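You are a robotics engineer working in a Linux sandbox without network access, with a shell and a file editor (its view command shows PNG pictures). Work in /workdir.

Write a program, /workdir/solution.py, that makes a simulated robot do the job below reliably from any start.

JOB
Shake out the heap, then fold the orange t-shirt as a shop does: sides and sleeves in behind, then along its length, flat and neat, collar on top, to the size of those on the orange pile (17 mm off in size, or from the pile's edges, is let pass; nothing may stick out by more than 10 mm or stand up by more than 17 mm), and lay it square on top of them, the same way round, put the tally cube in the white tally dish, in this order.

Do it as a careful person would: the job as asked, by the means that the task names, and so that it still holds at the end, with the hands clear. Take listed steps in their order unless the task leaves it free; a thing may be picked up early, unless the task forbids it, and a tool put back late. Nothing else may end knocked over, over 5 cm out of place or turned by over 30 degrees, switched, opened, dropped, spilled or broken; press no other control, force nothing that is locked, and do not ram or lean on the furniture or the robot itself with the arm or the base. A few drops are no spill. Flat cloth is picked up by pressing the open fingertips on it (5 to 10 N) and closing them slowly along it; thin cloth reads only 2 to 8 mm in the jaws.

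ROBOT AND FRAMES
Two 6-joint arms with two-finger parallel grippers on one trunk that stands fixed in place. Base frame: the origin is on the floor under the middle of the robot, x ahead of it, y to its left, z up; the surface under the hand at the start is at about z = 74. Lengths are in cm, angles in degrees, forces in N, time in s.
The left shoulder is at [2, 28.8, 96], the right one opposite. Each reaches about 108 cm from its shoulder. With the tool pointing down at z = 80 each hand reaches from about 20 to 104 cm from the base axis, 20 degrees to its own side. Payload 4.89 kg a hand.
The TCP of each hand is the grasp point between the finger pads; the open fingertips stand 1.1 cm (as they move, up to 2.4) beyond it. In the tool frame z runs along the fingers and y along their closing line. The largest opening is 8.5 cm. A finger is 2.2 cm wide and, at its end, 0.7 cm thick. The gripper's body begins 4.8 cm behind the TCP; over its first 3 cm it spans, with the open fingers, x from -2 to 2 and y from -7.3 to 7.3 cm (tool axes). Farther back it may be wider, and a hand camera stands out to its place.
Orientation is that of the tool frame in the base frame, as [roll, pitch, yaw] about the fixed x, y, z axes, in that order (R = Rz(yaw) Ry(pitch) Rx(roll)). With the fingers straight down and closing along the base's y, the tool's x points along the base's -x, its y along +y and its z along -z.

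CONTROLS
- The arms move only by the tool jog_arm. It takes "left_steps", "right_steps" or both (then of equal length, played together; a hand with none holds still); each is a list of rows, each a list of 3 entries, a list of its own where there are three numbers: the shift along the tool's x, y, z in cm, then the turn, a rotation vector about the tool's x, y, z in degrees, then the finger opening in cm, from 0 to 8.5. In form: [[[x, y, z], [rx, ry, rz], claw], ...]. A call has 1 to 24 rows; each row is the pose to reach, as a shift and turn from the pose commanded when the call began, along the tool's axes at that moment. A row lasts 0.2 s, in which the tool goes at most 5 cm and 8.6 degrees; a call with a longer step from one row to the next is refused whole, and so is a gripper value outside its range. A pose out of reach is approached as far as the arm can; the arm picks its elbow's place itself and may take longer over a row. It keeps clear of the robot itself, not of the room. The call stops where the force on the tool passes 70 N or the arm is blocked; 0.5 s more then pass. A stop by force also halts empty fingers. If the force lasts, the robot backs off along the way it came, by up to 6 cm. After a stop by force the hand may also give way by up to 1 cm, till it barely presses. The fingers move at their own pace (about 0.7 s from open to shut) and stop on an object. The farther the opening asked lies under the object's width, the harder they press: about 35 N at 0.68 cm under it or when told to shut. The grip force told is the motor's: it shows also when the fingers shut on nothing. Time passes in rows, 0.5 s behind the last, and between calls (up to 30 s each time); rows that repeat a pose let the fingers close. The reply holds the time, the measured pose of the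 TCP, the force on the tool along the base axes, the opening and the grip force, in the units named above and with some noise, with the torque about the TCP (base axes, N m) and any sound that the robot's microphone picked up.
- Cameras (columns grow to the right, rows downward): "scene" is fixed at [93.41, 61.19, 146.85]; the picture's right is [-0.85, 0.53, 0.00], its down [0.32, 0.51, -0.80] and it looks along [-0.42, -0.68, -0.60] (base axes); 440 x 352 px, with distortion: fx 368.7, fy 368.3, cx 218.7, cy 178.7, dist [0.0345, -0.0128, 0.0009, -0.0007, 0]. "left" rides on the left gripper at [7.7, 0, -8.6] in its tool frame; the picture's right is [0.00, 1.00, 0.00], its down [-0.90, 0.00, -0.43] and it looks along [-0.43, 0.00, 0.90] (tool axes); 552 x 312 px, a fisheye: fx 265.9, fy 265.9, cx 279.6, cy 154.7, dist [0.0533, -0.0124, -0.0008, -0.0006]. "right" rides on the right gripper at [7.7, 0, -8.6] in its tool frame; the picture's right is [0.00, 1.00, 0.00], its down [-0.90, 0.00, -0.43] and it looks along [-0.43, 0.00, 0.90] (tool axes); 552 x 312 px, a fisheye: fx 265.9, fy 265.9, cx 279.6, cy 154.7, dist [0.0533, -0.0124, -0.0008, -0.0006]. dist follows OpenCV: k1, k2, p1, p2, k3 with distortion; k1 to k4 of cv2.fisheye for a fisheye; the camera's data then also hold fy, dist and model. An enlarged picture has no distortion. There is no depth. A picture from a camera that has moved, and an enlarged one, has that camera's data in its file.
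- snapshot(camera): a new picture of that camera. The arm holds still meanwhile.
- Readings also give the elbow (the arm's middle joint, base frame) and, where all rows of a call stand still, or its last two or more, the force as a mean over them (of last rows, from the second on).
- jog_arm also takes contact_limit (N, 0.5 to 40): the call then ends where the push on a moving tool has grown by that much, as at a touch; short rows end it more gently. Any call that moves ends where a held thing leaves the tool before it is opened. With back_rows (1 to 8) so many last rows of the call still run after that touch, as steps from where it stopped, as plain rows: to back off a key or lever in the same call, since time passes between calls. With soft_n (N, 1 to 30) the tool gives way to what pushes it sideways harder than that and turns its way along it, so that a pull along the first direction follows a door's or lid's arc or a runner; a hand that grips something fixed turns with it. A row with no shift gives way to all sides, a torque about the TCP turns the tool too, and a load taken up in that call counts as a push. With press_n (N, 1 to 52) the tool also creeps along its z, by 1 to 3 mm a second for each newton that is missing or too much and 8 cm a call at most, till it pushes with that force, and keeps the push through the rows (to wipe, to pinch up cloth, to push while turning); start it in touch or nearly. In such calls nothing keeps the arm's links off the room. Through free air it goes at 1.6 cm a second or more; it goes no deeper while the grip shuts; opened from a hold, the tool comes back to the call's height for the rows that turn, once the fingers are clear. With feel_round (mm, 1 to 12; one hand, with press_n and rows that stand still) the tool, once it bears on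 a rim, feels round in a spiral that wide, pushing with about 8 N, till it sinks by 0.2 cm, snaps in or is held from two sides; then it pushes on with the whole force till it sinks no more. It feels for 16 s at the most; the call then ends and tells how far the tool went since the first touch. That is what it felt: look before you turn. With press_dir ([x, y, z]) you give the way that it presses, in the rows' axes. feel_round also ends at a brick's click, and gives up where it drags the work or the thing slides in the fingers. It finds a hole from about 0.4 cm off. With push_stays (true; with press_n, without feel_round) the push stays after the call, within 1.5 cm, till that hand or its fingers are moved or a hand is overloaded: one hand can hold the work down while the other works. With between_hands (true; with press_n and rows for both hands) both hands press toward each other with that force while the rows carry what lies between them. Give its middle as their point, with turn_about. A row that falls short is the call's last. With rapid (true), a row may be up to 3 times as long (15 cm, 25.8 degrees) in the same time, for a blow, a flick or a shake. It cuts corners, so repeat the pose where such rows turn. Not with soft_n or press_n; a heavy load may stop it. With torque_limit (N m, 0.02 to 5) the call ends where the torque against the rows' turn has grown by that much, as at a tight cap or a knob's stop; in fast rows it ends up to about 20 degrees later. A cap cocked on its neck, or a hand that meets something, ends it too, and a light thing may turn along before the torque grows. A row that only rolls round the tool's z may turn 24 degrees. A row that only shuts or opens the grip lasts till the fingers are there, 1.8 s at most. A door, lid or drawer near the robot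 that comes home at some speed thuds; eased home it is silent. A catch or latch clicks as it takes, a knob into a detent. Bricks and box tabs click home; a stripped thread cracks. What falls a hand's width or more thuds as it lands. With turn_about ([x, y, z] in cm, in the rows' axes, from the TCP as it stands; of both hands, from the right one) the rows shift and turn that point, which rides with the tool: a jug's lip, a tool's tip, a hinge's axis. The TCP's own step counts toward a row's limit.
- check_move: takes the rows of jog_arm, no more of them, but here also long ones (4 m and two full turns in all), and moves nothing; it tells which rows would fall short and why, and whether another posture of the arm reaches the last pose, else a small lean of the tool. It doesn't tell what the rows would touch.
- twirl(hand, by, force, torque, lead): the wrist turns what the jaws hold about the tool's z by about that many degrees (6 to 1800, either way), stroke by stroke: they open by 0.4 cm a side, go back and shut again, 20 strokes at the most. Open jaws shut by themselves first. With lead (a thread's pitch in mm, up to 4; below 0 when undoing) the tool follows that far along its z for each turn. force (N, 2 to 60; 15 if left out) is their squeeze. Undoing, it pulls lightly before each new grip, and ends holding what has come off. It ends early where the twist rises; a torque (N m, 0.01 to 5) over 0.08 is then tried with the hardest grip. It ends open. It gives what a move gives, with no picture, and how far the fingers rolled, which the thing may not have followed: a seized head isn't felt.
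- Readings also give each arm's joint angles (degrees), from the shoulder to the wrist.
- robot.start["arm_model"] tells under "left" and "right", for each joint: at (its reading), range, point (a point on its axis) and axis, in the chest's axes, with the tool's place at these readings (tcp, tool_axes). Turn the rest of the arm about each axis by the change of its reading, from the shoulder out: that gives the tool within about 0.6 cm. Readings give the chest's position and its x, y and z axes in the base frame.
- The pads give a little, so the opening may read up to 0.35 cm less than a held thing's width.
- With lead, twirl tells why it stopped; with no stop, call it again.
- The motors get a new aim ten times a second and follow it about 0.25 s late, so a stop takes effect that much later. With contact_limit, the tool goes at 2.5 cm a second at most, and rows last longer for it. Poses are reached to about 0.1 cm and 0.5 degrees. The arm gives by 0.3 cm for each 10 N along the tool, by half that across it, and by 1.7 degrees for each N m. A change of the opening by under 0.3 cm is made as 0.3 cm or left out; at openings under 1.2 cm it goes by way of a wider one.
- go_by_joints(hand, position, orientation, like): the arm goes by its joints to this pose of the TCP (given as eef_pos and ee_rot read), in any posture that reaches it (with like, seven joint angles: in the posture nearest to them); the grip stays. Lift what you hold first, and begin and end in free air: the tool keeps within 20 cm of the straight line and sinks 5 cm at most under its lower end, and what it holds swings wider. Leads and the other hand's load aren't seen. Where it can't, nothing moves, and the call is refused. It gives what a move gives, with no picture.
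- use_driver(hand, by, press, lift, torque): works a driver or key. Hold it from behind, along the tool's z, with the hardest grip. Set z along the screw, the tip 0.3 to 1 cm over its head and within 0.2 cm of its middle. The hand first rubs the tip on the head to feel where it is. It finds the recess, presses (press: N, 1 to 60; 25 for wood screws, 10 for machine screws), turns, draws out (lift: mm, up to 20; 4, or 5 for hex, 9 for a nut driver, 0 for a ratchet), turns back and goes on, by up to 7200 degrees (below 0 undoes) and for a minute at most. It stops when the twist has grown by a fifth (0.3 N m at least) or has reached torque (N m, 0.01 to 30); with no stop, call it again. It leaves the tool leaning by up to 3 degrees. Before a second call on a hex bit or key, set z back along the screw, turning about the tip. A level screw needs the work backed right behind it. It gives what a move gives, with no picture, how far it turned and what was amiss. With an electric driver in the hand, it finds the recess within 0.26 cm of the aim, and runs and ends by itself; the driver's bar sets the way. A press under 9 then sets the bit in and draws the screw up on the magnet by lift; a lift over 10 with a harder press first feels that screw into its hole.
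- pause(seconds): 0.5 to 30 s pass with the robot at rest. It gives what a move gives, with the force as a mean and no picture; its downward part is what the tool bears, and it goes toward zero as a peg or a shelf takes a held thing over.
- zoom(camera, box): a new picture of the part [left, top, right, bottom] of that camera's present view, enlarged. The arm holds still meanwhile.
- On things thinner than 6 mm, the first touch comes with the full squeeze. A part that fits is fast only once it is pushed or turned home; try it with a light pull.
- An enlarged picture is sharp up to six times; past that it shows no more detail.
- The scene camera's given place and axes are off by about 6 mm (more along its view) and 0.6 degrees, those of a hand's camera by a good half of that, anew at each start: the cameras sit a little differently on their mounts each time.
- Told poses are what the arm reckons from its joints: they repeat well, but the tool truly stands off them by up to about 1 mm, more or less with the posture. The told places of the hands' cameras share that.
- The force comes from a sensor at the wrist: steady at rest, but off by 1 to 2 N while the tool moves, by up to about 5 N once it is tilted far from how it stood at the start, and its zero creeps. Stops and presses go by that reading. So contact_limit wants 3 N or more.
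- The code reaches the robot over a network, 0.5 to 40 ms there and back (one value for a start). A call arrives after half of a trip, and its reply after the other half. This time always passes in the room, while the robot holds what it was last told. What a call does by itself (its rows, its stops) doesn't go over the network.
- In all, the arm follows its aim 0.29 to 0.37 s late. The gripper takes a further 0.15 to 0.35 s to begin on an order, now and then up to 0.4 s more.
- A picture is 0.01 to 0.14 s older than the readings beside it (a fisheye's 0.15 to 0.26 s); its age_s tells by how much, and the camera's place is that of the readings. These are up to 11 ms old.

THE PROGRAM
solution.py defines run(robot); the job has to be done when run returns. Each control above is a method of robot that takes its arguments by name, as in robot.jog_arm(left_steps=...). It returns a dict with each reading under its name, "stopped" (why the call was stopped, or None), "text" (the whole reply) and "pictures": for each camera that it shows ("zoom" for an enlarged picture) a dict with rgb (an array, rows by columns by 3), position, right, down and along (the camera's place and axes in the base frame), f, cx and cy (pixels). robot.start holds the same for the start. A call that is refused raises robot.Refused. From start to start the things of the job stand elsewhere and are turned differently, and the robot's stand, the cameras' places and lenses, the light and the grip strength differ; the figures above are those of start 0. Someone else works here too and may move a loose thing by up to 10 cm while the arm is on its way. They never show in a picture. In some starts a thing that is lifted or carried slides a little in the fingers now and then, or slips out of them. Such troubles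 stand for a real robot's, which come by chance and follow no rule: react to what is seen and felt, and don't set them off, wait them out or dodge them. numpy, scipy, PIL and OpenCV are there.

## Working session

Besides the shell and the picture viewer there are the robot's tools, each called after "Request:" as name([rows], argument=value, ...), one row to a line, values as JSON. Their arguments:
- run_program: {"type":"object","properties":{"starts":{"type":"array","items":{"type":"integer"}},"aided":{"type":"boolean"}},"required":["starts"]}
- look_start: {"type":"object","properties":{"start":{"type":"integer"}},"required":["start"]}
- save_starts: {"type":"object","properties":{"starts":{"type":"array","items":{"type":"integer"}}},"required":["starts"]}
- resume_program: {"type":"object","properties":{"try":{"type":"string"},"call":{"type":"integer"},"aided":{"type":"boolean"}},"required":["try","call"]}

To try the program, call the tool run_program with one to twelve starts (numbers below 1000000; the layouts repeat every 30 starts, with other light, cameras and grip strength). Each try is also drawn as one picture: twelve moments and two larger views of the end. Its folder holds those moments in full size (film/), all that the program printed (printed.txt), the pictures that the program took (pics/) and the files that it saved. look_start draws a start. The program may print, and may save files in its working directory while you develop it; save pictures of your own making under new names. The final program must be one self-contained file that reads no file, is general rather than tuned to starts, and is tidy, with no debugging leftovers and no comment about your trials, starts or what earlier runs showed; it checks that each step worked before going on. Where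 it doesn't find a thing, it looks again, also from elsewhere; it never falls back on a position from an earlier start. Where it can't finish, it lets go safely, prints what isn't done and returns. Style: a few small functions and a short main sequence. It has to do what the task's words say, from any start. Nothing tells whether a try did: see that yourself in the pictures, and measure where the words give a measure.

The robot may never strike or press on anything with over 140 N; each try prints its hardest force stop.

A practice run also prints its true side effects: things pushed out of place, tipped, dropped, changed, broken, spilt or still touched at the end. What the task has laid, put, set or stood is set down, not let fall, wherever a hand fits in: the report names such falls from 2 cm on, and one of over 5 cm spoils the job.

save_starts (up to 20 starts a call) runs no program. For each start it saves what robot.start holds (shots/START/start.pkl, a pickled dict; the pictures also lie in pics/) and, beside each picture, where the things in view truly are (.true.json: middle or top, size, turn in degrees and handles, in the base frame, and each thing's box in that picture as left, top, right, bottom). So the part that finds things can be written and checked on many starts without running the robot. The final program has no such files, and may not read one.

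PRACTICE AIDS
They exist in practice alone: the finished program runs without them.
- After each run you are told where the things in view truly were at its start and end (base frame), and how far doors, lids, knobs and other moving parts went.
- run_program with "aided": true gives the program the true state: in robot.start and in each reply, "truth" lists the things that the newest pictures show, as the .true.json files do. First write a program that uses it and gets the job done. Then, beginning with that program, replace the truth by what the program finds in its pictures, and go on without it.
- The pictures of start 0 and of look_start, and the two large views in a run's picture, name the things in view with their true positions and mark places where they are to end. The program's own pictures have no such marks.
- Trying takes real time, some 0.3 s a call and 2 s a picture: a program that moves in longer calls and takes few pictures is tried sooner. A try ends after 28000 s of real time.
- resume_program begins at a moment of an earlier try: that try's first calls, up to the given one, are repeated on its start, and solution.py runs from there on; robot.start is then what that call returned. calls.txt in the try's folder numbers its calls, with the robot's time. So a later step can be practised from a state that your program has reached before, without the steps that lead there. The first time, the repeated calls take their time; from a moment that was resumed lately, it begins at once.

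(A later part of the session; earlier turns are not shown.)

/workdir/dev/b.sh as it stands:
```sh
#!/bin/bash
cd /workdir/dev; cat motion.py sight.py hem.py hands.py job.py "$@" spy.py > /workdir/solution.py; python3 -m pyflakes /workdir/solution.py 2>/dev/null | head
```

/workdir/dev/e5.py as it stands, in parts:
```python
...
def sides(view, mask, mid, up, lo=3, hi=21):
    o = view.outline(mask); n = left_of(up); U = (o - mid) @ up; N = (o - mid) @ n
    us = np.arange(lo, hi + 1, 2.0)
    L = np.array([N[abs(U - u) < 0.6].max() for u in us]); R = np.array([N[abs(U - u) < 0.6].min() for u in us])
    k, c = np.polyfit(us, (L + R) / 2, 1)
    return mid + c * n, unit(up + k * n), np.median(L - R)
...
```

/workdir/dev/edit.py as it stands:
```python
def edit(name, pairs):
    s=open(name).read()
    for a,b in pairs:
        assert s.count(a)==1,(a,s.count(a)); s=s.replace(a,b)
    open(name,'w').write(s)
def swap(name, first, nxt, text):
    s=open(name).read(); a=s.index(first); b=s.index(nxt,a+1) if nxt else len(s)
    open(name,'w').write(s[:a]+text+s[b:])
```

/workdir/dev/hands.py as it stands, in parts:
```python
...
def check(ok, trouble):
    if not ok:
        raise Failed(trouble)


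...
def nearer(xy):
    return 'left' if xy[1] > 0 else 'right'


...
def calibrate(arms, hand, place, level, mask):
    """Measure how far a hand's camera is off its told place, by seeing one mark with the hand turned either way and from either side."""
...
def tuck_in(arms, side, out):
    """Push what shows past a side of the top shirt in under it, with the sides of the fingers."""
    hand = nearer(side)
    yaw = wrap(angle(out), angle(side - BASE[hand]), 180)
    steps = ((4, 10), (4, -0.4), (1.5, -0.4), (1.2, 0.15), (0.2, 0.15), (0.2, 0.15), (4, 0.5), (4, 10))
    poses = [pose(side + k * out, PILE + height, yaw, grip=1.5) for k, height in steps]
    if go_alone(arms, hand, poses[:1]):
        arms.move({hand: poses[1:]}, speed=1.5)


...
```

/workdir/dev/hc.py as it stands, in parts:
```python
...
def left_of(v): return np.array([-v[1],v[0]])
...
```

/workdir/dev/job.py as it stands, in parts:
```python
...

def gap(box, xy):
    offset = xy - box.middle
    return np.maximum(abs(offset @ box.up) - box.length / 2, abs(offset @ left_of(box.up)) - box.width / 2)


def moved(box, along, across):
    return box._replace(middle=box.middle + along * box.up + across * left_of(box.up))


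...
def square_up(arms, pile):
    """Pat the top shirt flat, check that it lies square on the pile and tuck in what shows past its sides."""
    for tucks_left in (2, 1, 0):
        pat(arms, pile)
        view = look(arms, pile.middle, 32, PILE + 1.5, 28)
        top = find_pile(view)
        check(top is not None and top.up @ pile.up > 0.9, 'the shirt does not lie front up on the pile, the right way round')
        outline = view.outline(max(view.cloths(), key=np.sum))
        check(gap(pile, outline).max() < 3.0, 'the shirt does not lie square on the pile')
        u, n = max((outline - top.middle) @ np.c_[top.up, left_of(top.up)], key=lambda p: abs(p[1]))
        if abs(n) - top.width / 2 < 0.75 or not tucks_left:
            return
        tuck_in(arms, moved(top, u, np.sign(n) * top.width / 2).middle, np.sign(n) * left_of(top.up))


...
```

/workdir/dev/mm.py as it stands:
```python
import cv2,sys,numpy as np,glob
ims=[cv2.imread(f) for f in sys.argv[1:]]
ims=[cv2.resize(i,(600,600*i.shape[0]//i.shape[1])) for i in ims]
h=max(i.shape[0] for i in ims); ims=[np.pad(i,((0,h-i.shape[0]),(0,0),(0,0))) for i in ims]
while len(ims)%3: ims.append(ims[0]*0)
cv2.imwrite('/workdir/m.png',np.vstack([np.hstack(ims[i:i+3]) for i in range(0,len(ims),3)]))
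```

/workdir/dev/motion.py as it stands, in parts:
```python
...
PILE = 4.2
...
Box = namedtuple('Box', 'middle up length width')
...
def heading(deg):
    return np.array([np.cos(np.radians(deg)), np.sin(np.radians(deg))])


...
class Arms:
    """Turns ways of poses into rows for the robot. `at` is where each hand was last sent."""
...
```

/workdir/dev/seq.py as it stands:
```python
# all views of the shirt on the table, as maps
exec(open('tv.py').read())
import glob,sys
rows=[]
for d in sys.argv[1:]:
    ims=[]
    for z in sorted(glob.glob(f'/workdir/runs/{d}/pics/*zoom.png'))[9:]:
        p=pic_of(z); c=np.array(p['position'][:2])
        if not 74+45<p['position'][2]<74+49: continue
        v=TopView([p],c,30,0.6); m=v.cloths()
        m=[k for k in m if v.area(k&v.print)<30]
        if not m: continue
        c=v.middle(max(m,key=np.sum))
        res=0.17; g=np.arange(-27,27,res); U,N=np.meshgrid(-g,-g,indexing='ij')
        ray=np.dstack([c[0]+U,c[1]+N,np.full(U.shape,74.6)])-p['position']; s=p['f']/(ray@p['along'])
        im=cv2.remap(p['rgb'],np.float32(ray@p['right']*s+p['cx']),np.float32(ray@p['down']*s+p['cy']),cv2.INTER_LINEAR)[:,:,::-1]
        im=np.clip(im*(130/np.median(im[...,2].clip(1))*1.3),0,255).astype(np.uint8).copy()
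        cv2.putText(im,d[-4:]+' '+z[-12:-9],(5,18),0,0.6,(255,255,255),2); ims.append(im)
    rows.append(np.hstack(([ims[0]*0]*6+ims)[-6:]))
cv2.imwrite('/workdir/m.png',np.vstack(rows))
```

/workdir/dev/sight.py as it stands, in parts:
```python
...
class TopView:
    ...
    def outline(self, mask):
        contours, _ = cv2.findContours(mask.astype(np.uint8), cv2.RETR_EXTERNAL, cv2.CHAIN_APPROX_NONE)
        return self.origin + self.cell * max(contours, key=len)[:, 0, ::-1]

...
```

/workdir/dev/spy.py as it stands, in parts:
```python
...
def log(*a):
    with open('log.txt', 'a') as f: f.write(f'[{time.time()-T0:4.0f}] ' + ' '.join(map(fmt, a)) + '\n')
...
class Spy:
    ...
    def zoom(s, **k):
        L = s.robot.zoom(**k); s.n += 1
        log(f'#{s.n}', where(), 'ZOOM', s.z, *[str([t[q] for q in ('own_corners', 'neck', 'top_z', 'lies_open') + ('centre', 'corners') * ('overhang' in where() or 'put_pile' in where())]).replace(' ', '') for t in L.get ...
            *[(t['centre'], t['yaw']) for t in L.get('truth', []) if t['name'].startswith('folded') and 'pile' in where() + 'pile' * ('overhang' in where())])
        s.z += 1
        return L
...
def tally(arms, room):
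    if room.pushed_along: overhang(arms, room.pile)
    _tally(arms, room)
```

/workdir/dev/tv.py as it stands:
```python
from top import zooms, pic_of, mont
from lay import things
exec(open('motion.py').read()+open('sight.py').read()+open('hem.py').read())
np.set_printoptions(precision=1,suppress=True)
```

```bash
cd /workdir/dev; cat ../runs/048_*/printed.txt; python3 st.py 048; python3 un.py 048
```

```text
048_start2022 pile 21.3x17.4 strip 44.2x18.2 packet 22.5x18.2 out 0.2 turned 22.3x17.8 out 0.2 top 23.3x18.1 out 0.6  
048_start2023 pile 21.5x17.4 strip 44.7x18.3 packet 21.6x17.9 out 0.9 turned 21.3x17.8 out 1.0 top 22.9x19.4 out 0.7  
048_start2024 pile 21.1x17.2 strip 43.8x18.1 packet 22.0x19.0 out 0.3 turned 21.9x18.4 out 0.3 top 23.1x18.1 out 0.5  
048_start2025 pile 21.2x17.3 strip 44.0x17.7 packet 21.7x18.0 out 0.8 turned 21.8x17.5 out 0.8 top 23.1x17.9 out 0.6  
048_start2026 pile 21.3x17.3 strip 45.1x18.5 packet 22.3x18.5 out 0.3 turned 21.8x18.3 out 0.2 top 23.8x18.9 out 0.5  
048_start2027 pile 21.5x17.4 strip 44.1x18.9 packet 23.4x19.0 out 0.5 turned 22.8x18.8 out 0.6 top 24.3x19.1 out 0.6  
048_start2028 pile 21.4x17.4 strip 44.4x18.5 packet 22.4x17.7 out 0.7 turned 21.9x17.7 out 0.3 top 24.4x18.3 out 0.4  
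048_start2029 pile 21.6x17.6 strip 44.9x18.0 packet 22.0x17.8 out 0.5 turned 21.6x17.6 out 0.4 top 23.6x18.9 out 0.4  
048_start2030 pile 20.9x17.1 strip 43.2x17.9 packet 21.0x18.0 out 0.3 turned 21.9x18.5 out 0.2 top 23.1x18.2 out 0.5  
048_start2031 pile 21.1x17.2 strip 43.8x18.2 packet 21.9x19.4 out 0.5 turned 21.5x18.6 out 0.3 top 23.1x18.3 out 0.4  
048_start2032 pile 21.4x17.5 strip 44.4x18.2 packet 21.6x18.1 out 0.3 turned 21.4x17.8 out 0.3 top 23.0x18.3 out 0.4  
048_start2033 pile 21.1x17.3 strip 43.7x18.2 packet 22.2x19.2 out 0.5 turned 22.3x18.5 out 0.3 top 23.4x18.4 out 0.4  
/048_start2022 size 23.3 x 18.1  off 0.2 -0.4  turn -1.7  u -11.5..12.1 n -10.2..8.9
/048_start2023 size 22.9 x 19.4  off -0.0 -0.8  turn -5.4  u -11.2..11.3 n -11.7..9.0
/048_start2024 size 23.1 x 18.0  off -0.1 0.0  turn -0.9  u -11.8..11.7 n -9.6..9.3
/048_start2025 size 23.1 x 17.9  off 0.2 -0.1  turn 0.9  u -11.4..12.1 n -9.6..9.1
/048_start2026 size 23.8 x 18.9  off 0.1 0.0  turn -2.1  u -12.0..12.0 n -10.0..9.8
/048_start2027 size 24.3 x 19.1  off -0.4 0.2  turn 1.5  u -12.6..12.1 n -10.0..10.0
/048_start2028 size 24.4 x 18.3  off -0.7 0.4  turn 2.5  u -12.9..11.8 n -9.5..9.9
/048_start2029 size 23.6 x 18.9  off -0.3 -0.2  turn -0.6  u -12.1..11.7 n -10.1..9.6
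/048_start2030 size 23.1 x 18.2  off -0.2 -0.0  turn 0.9  u -11.7..11.5 n -9.4..9.6
/048_start2031 size 23.2 x 18.3  off 0.1 -0.6  turn -5.6  u -11.7..11.3 n -10.5..9.3
/048_start2032 size 22.9 x 18.3  off -0.4 -0.1  turn -0.0  u -11.9..11.2 n -9.7..9.5
/048_start2033 size 23.5 x 18.4  off -0.2 -0.0  turn -1.3  u -12.0..11.6 n -9.7..9.5
```

View /workdir/m.png

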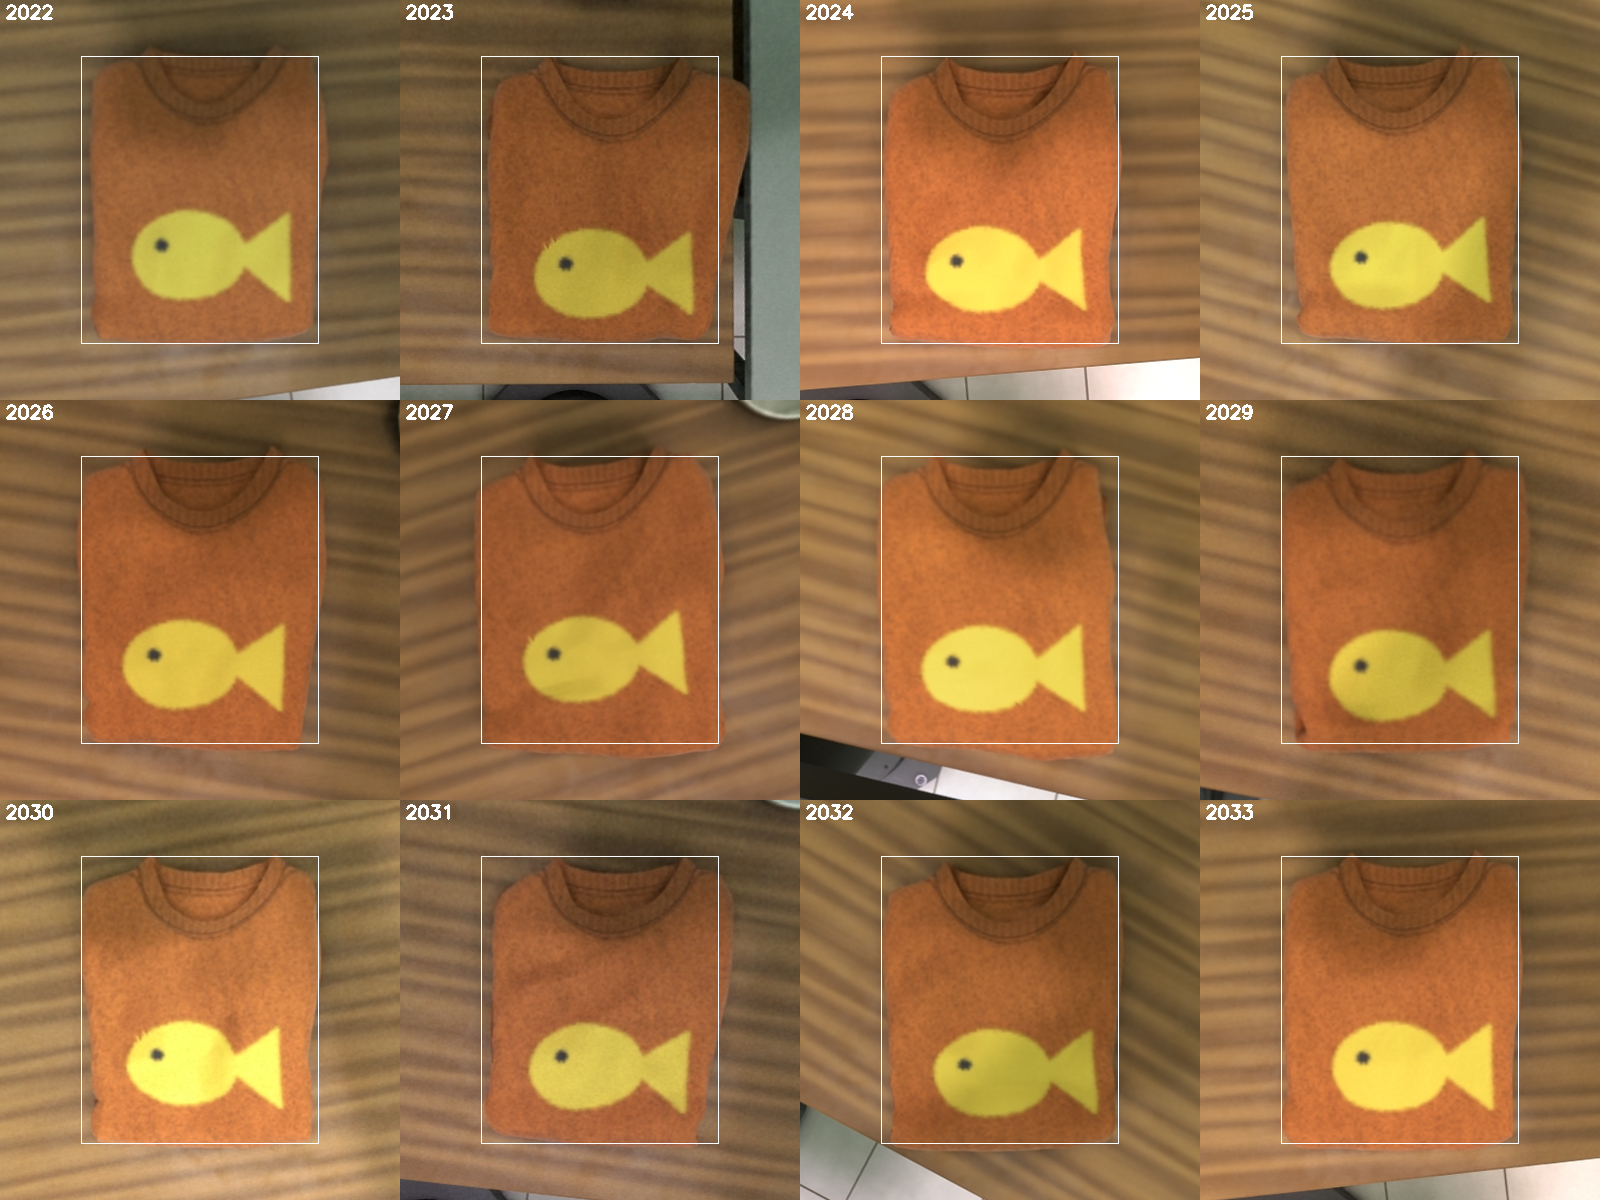

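```bash
cd /workdir/dev; python3 seq.py 048_start2023 048_start2031 048_start2025 048_start2028
```

```text
(no output)
```

View /workdir/m.png

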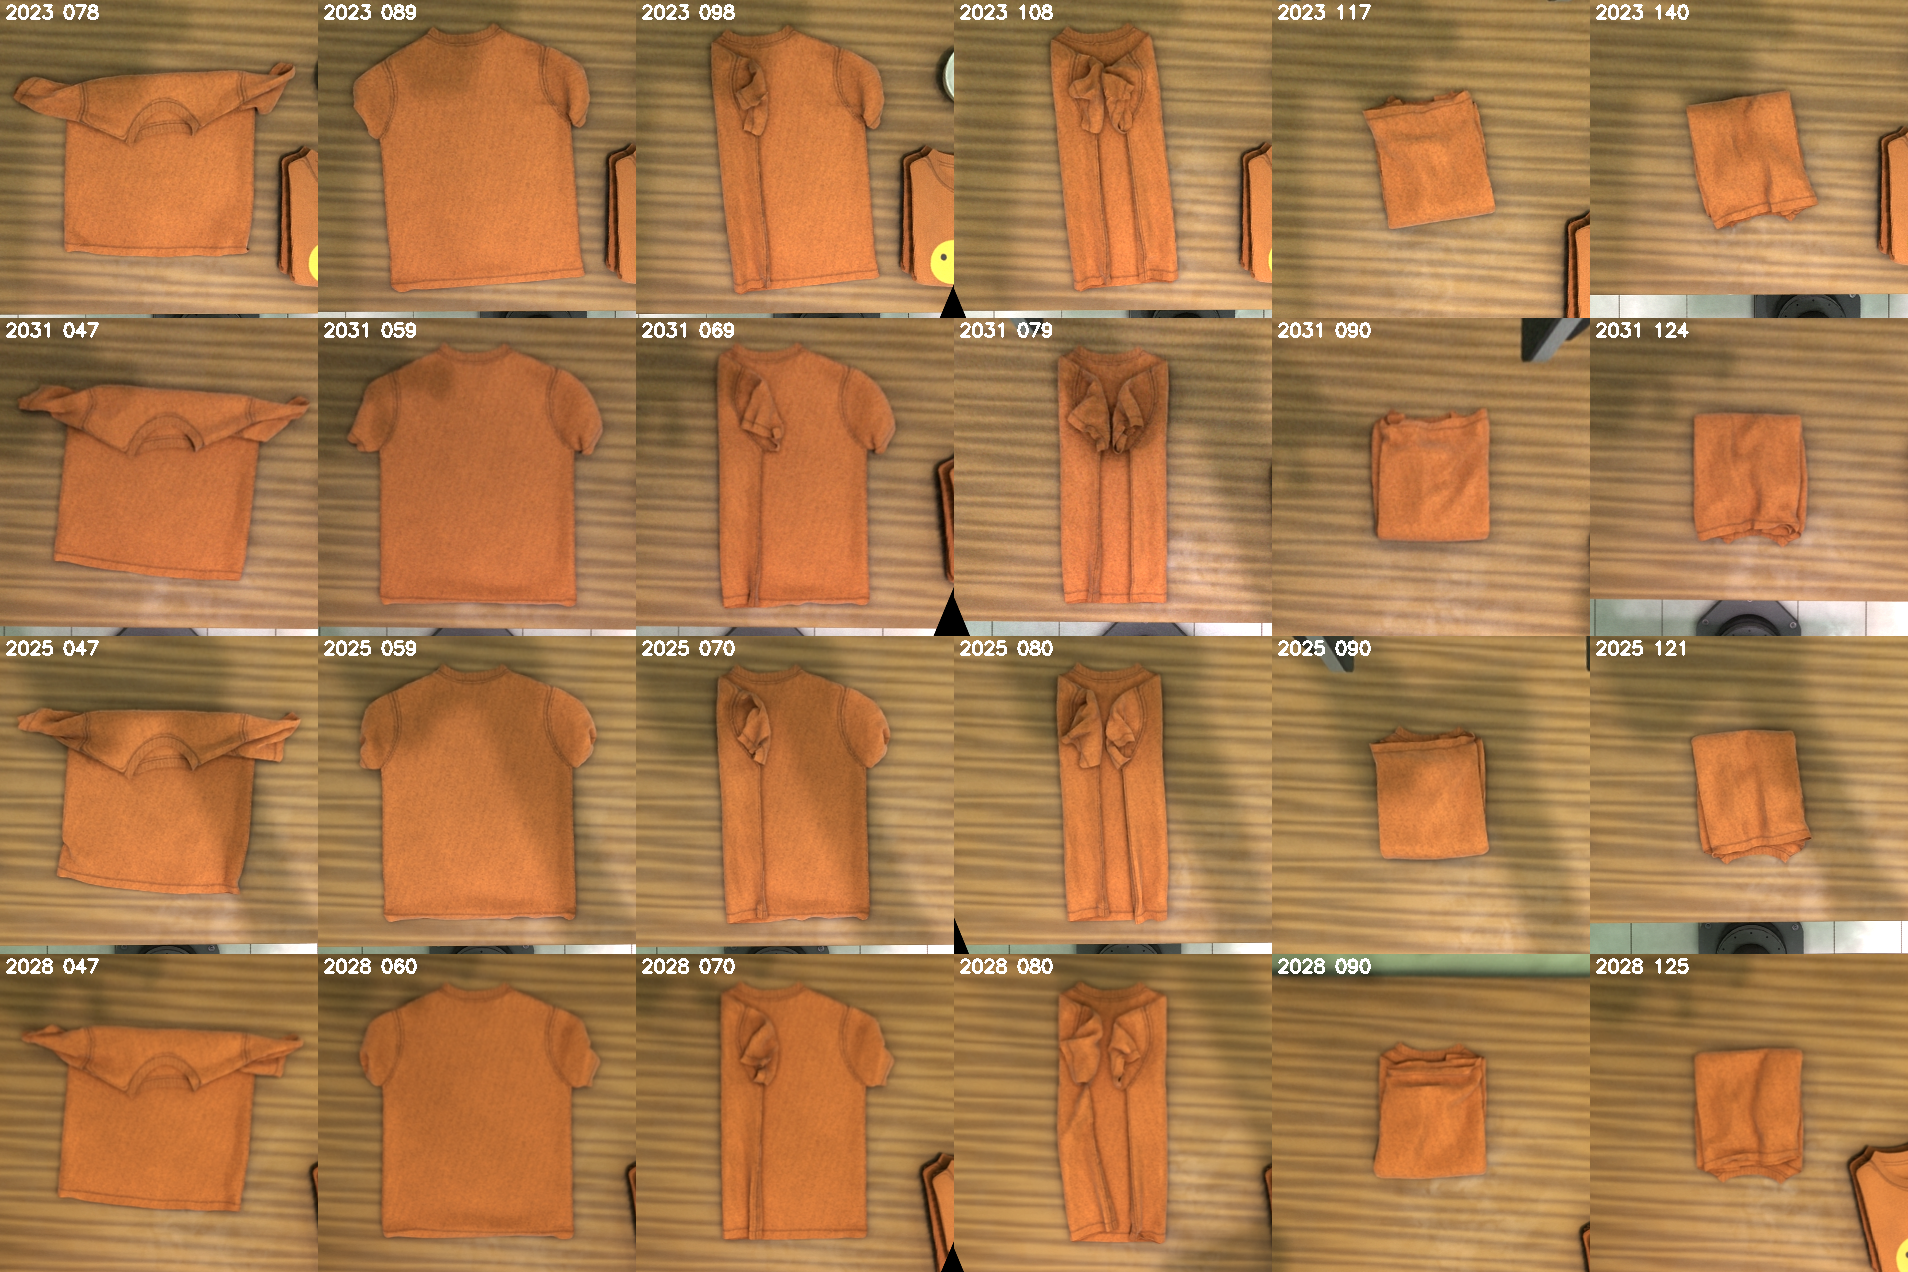

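```bash
cd /workdir/dev; cp job.py job_v8.py; cp hands.py hands_v8.py; cat > /tmp/e.py <<'EOF'
from edit import *
edit('job.py', [
('''def gap(box, xy):
    offset = xy - box.middle
    return np.maximum(abs(offset @ box.up) - box.length / 2, abs(offset @ left_of(box.up)) - box.width / 2)
''','''def past_side(box, xy):
    return abs((xy - box.middle) @ left_of(box.up)) - box.width / 2


def gap(box, xy):
    return np.maximum(abs((xy - box.middle) @ box.up) - box.length / 2, past_side(box, xy))
'''),
('''    """Pat the top shirt flat, check that it lies square on the pile and tuck in what shows past its sides."""
    for tucks_left in (2, 1, 0):
''','''    """Pat the top shirt flat, tuck in what shows past its own sides or those of the pile, and check that it lies square."""
    for tucks_left in (3, 2, 1, 0):
'''),
('''        check(gap(pile, outline).max() < 3.0, 'the shirt does not lie square on the pile')
        u, n = max((outline - top.middle) @ np.c_[top.up, left_of(top.up)], key=lambda p: abs(p[1]))
        if abs(n) - top.width / 2 < 0.75 or not tucks_left:
            return
        tuck_in(arms, moved(top, u, np.sign(n) * top.width / 2).middle, np.sign(n) * left_of(top.up))
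''','''        excess = np.maximum(past_side(top, outline), past_side(pile, outline) - 0.9)
        if not 0.75 < excess.max() < 3.0 or not tucks_left:
            return check(gap(pile, outline).max() < 3.0, 'the shirt does not lie square on the pile')
        worst, across = outline[excess.argmax()], left_of(pile.up)
        out = across * np.sign((worst - pile.middle) @ across)
        tuck_in(arms, worst - excess.max() * out, out)
''')])
edit('hands.py', [('steps = ((4, 10), (4, -0.4), (1.5, -0.4), (1.2, 0.15), (0.2, 0.15), (0.2, 0.15), (4, 0.5), (4, 10))','steps = ((4.5, 10), (4.5, -0.4), (1.5, -0.4), (1.2, 0.15), (0.2, 0.15), (0.2, 0.15), (4.5, 0.5), (4.5, 10))')])
EOF
PYTHONPATH=. python3 /tmp/e.py
cat > e12.py <<'EOF'

_tuck = tuck_in
def tuck_in(arms, side, out):
    log('tuck', side, out); _tuck(arms, side, out)
_pat = pat
def pat(arms, pile, first=[1]):
    if first: return first.pop()
    _pat(arms, pile)
def run(robot):
    arms = Arms(robot)
    t = max((t for t in robot.zoom(camera='scene', box=[0, 0, 440, 352])['truth'] if t['name'].startswith('folded')), key=lambda t: t['centre'][2])
    pile = Box(np.array(t['centre'][:2]), heading(t['yaw'] + 90), 21.5, 17.5); log(pile)
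    calibrate(arms, nearer(pile.middle), moved(pile, -6, 0).middle, PILE + 1.5, lambda view: view.print)
    square_up(arms, pile)
EOF
sed -i 's/^    if room.pushed_along: overhang(arms, room.pile)/    pass/' spy.py
./b.sh e12.py; sed -n '115,150p' ../runs/048_start2023/calls.txt | tr '\n' ';'
```

```text
115 257.8 s jog_arm;116 259.4 s jog_arm;117 261.5 s jog_arm;118 264.5 s jog_arm;119 267.8 s jog_arm;120 269.4 s jog_arm;121 270.8 s jog_arm;122 275.6 s jog_arm;123 277.5 s jog_arm;124 279.8 s jog_arm;125 282.3 s jog_arm;126 284.6 s jog_arm;127 287.1 s jog_arm;128 289.4 s jog_arm;129 291.7 s jog_arm;130 294.0 s jog_arm;131 295.1 s jog_arm;132 297.8 s jog_arm;133 297.8 s zoom;134 302.3 s jog_arm;135 306.8 s jog_arm;136 308.3 s jog_arm;137 312.6 s jog_arm;138 312.6 s zoom;139 316.3 s jog_arm;140 319.6 s jog_arm;141 321.1 s jog_arm;142 324.6 s jog_arm;143 324.6 s zoom;144 329.1 s jog_arm;145 329.1 s zoom;146 334.8 s jog_arm;147 336.2 s jog_arm;148 336.3 s zoom;149 339.6 s jog_arm;150 342.0 s jog_arm;
```

Request:
resume_program(try="048_start2023", call=131, aided=true)

```text
start 2023: the program ran to its end; ended at 348 s after 24 calls; force stops 0; side effects: child tee pile was pushed out of place; picture: runs/049_start2023/film.png
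truly, at the start (base frame, cm): orange t-shirt middle [70.1, 59.1, 77.2], its own corners (two of the hem, then the upper outer ends) [[77.9, 57.6, 74.1], [70.7, 58.5, 74.1], [67.7, 69.8, 74.1], [73.6, 50.3, 74.1]], the middle of its top edge [62.5, 63.2, 74.5], 21% lying open; tally cube middle [64.1, 88.2, 75.2], turned 99.0 degrees; white tally dish top [84.1, -9.0, 74.3], turned 17.0 degrees; folded orange t-shirt middle [71.6, 12.3, 77.1], turned -90.0 degrees; folded orange t-shirt middle [72.6, 12.6, 75.0], turned -93.0 degrees
truly, at the end (base frame, cm): orange t-shirt middle [60.2, -7.2, 79.3], its own corners (two of the hem, then the upper outer ends) [[69.9, -0.5, 79.0], [69.5, -15.0, 78.6], [65.3, -14.7, 79.6], [61.7, -2.9, 79.0]], the middle of its top edge [71.6, -6.8, 78.3], 29% lying open; tally cube middle [64.1, 88.2, 75.2], turned 99.0 degrees; white tally dish top [84.1, -9.0, 74.3], turned 17.0 degrees; folded orange t-shirt middle [61.0, -6.3, 77.1], turned -89.0 degrees; folded orange t-shirt middle [62.0, -6.7, 75.0], turned -93.0 degrees; white tally dish middle [84.1, -9.0, 75.7], turned 17.0 degrees
```

```bash
cd /workdir/runs; cut -c1-260 049_start2023/log.txt | grep -v /pat; cd ../dev; python3 mm.py $(ls ../runs/049_start2023/pics/*zoom.png | tail -n +5)
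```

```text
[1873] #1  ZOOM 0 [[[70.2,-1.5,79.0],[69.3,-16.5,78.6],[65.0,-15.6,79.6],[62.0,-3.5,79.0]],[71.6,-8.0,78.3],81.3,0.29]
[1873] ([61.2, -6.8] [1.0, -0.02] 21.5 17.5)
[1877] #2 calibrate/calibrate t 298.3 l [38.0, 33.7, 25.0, -45.2, 0.0, 0.1] F[0.2, -0.3, 0.1] w4.03 r [53.9, -4.8, 33.0, -54.4, -0.2, -0.4] F[-0.1, 0.0, -0.4] w8.53 
[1879] #3 calibrate/calibrate ZOOM 1 [[[70.2,-1.5,79.0],[69.3,-16.5,78.6],[65.0,-15.6,79.6],[62.0,-3.5,79.0]],[71.6,-8.0,78.3],81.3,0.29]
[1887] #4 calibrate/calibrate t 304.0 l [37.9, 45.8, 25.0, -44.7, 0.1, 0.1] F[-0.3, -0.5, 0.0] w4.03 r [45.7, 6.5, 33.1, 109.2, -0.1, 0.2] F[0.5, 0.8, 0.1] w8.53 
[1889] #5 calibrate/calibrate t 305.5 l [38.0, 45.7, 25.0, -45.2, 0.1, 0.1] F[-0.4, -0.4, 0.0] w4.03 r [44.9, 7.7, 33.1, 125.7, -0.0, 0.2] F[-0.9, 0.5, 0.9] w8.53 
[1891] #6 calibrate/calibrate ZOOM 2 [[[70.2,-1.5,79.0],[69.3,-16.5,78.6],[65.0,-15.6,79.6],[62.0,-3.5,79.0]],[71.6,-8.0,78.3],81.3,0.29]
[1895] #7 calibrate/calibrate t 308.1 l [38.0, 45.7, 25.0, -44.9, -0.1, -0.1] F[-0.5, -0.4, -0.2] w4.03 r [56.5, -8.6, 32.9, 125.7, -0.0, 0.2] F[-0.2, 0.6, -0.2] w8.53 
[1897] #8 calibrate/calibrate ZOOM 3 [[[70.2,-1.5,79.0],[69.3,-16.5,78.6],[65.0,-15.6,79.6],[62.0,-3.5,79.0]],[71.6,-8.0,78.3],81.3,0.29]
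[1897]   = camera_error right [0.03, -0.08, 0.53]
[1905] #9 square_up t 313.5 l [48.9, 31.1, 25.0, -44.8, -0.1, -0.0] F[-0.2, 0.0, -0.2] w4.03 r [68.9, -6.8, 32.0, 0.2, 0.0, -0.2] F[-1.4, 0.8, 0.6] w8.53 
[1907] #10 square_up ZOOM 4 [[[70.2,-1.5,79.0],[69.3,-16.5,78.6],[65.0,-15.6,79.6],[62.0,-3.5,79.0]],[71.6,-8.0,78.3],81.3,0.29]
[1907]   = fit_box [60.87, -7.38] [0.99, -0.11] 22.43 19.06
[1907] tuck [65.48, -16.53] [-0.02, -1.0]
[1912] #11 square_up/tuck_in/tuck_in t 317.0 l [48.9, 31.2, 25.0, -44.9, -0.1, -0.0] F[-0.5, -0.3, -0.2] w4.03 r [65.3, -21.0, 14.2, 89.0, -0.1, 0.2] F[-0.3, 0.0, 0.2] w1.45 
[1952] #12 square_up/tuck_in/tuck_in t 322.3 r [65.4, -21.0, 14.2, 89.0, 0.0, 0.2] F[-0.4, -0.1, 1.1] w1.45 
[2113] #23 square_up t 348.5 l [38.0, 33.6, 24.9, -44.9, 0.1, 0.1] F[0.2, -0.4, 0.2] w4.03 r [68.9, -6.8, 31.9, -0.2, 0.0, 0.1] F[-0.5, 0.4, 0.1] w8.53 
[2115] #24 square_up ZOOM 5 [[[69.9,-0.5,79.0],[69.5,-15.0,78.6],[65.3,-14.7,79.6],[61.7,-2.9,79.0]],[71.6,-6.8,78.3],81.4,0.29]
[2115]   = fit_box [60.85, -6.8] [1.0, -0.05] 22.49 18.77
```

View /workdir/m.png

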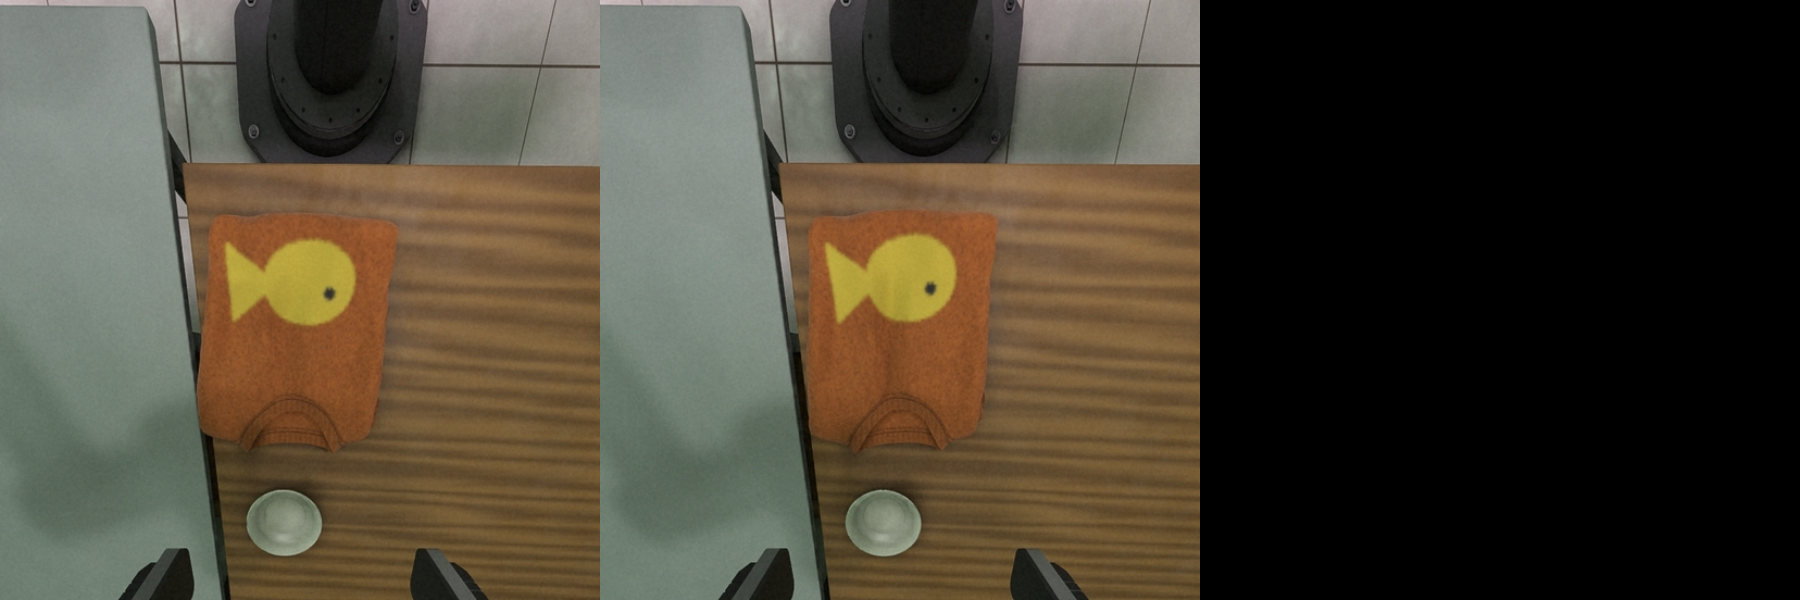

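```bash
cd /workdir/dev; sed -i 's/(4.5, -0.4), (1.5, -0.4), (1.2, 0.15), (0.2, 0.15), (0.2, 0.15)/(4.5, -0.4), (2.4, -0.4), (1.9, 0.15), (0.2, 0.15), (0.2, 0.15)/' hands.py; cat >> e12.py <<'EOF'
    t = max((t for t in robot.zoom(camera='scene', box=[0, 0, 440, 352])['truth'] if t['name'].startswith('folded')), key=lambda t: t['centre'][2]); log(t)
_ps = past_side
def past_side(box, xy):
    if np.ndim(xy) == 2: n = (xy - box.middle) @ left_of(box.up); log('n', float(n.min()), float(n.max()), box.width / 2)
    return _ps(box, xy)
EOF
./b.sh e12.py
```

```text
(no output)
```

Request:
resume_program(try="048_start2023", call=131, aided=true)

```text
start 2023: the program ran to its end; ended at 384 s after 39 calls; force stops 0; side effects: child tee pile was pushed out of place; picture: runs/050_start2023/film.png
truly, at the start (base frame, cm): orange t-shirt middle [70.1, 59.1, 77.2], its own corners (two of the hem, then the upper outer ends) [[77.9, 57.6, 74.1], [70.7, 58.5, 74.1], [67.7, 69.8, 74.1], [73.6, 50.3, 74.1]], the middle of its top edge [62.5, 63.2, 74.5], 21% lying open; tally cube middle [64.1, 88.2, 75.2], turned 99.0 degrees; white tally dish top [84.1, -9.0, 74.3], turned 17.0 degrees; folded orange t-shirt middle [71.6, 12.3, 77.1], turned -90.0 degrees; folded orange t-shirt middle [72.6, 12.6, 75.0], turned -93.0 degrees
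truly, at the end (base frame, cm): orange t-shirt middle [60.3, -7.3, 79.3], its own corners (two of the hem, then the upper outer ends) [[70.0, -0.8, 78.9], [69.5, -14.8, 78.6], [65.4, -14.9, 79.8], [61.8, -3.1, 79.0]], the middle of its top edge [71.7, -7.0, 78.3], 29% lying open; tally cube middle [64.1, 88.2, 75.2], turned 99.0 degrees; white tally dish top [84.1, -9.0, 74.3], turned 17.0 degrees; folded orange t-shirt middle [61.1, -6.5, 77.1], turned -89.0 degrees; folded orange t-shirt middle [62.1, -6.7, 75.0], turned -93.0 degrees; white tally dish middle [84.1, -9.0, 75.7], turned 17.0 degrees
```

```bash
cd /workdir/runs; cut -c1-260 050_start2023/log.txt | grep -v -e /pat -e calibrate; cd ../dev; python3 mm.py $(ls ../runs/050_start2023/pics/*zoom.png | tail -n +5)
```

```text
[   2] #1  ZOOM 0 [[[70.2,-1.5,79.0],[69.3,-16.5,78.6],[65.0,-15.6,79.6],[62.0,-3.5,79.0]],[71.6,-8.0,78.3],81.3,0.29]
[   2] ([61.2, -6.8] [1.0, -0.02] 21.5 17.5)
[  27]   = camera_error right [0.01, -0.07, 0.53]
[  35] #9 square_up t 313.5 l [48.9, 31.2, 24.9, -45.3, -0.1, 0.1] F[0.1, 0.2, -0.3] w4.03 r [69.0, -6.8, 31.9, -0.1, -0.4, -0.1] F[-0.6, 0.2, 0.6] w8.53 
[  37] #10 square_up ZOOM 4 [[[70.2,-1.5,79.0],[69.3,-16.5,78.6],[65.0,-15.6,79.6],[62.0,-3.5,79.0]],[71.6,-8.0,78.3],81.3,0.29]
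[  38]   = fit_box [60.92, -7.39] [0.99, -0.11] 22.52 19.07
[  38] n -10.2 10.2 9.53
[  38] n -11.27 9.14 8.75
[  38] tuck [65.63, -16.53] [-0.02, -1.0]
[  43] #11 square_up/tuck_in/tuck_in t 316.9 l [48.9, 31.2, 25.1, -44.8, -0.1, 0.1] F[-0.4, 0.0, -0.3] w4.03 r [65.7, -21.0, 14.3, 89.0, 0.1, 0.1] F[0.2, -0.2, 0.7] w1.45 
[  84] #12 square_up/tuck_in/tuck_in t 322.3 r [65.6, -21.0, 14.3, 88.9, 0.1, -0.0] F[-0.1, 0.1, 0.7] w1.45 
[ 215] #23 square_up t 348.6 l [38.0, 33.6, 25.0, -45.3, 0.3, -0.3] F[0.0, -0.2, -0.4] w4.03 r [68.8, -6.8, 32.0, 0.1, 0.4, 0.1] F[-0.4, 0.8, 0.6] w8.53 
[ 217] #24 square_up ZOOM 5 [[[70.0,-0.9,78.9],[69.5,-15.1,78.6],[65.2,-15.1,79.8],[61.8,-3.2,79.0]],[71.7,-7.2,78.3],81.5,0.29]
[ 217]   = fit_box [60.84, -6.97] [1.0, -0.06] 22.35 18.78
[ 217] n -10.12 9.98 9.39
[ 217] n -10.63 9.59 8.75
[ 217] tuck [68.02, -16.57] [-0.02, -1.0]
[ 223] #25 square_up/tuck_in/tuck_in t 352.4 l [48.8, 31.3, 25.0, -44.8, -0.1, 0.1] F[-0.6, -0.3, -0.2] w4.03 r [67.9, -21.1, 14.3, 89.1, 0.1, -0.1] F[-0.2, 0.6, -0.5] w1.47 
[ 255] #26 square_up/tuck_in/tuck_in t 357.7 r [67.9, -21.1, 14.3, 89.1, -0.0, -0.2] F[-0.6, 0.3, 0.4] w1.47 
[ 348] #37 square_up t 383.8 l [38.1, 33.6, 25.0, -45.3, -0.1, 0.1] F[0.2, -0.4, -0.1] w4.03 r [68.9, -6.8, 32.1, 0.0, -0.1, -0.1] F[-0.4, 0.3, 0.6] w8.53 
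[ 350] #38 square_up ZOOM 6 [[[70.0,-0.8,78.9],[69.5,-14.8,78.6],[65.4,-14.9,79.8],[61.8,-3.1,79.0]],[71.7,-7.0,78.3],81.4,0.29]
[ 350]   = fit_box [60.94, -6.94] [1.0, -0.04] 22.37 18.7
[ 350] n -9.79 9.88 9.35
[ 350] n -9.98 9.6 8.75
[ 350] n -9.98 9.6 8.75
[ 350] #39  ZOOM 7 [[[70.0,-0.8,78.9],[69.5,-14.8,78.6],[65.4,-14.9,79.8],[61.8,-3.1,79.0]],[71.7,-7.0,78.3],81.4,0.29]
[ 350] {'name': 'folded orange t-shirt', 'centre': [61.1, -6.5, 77.1], 'size': [18.9, 22.9, 2.1], 'yaw': -89.0, 'tilt': 0, 'foot_top_z': [76.1, 78.2]}
```

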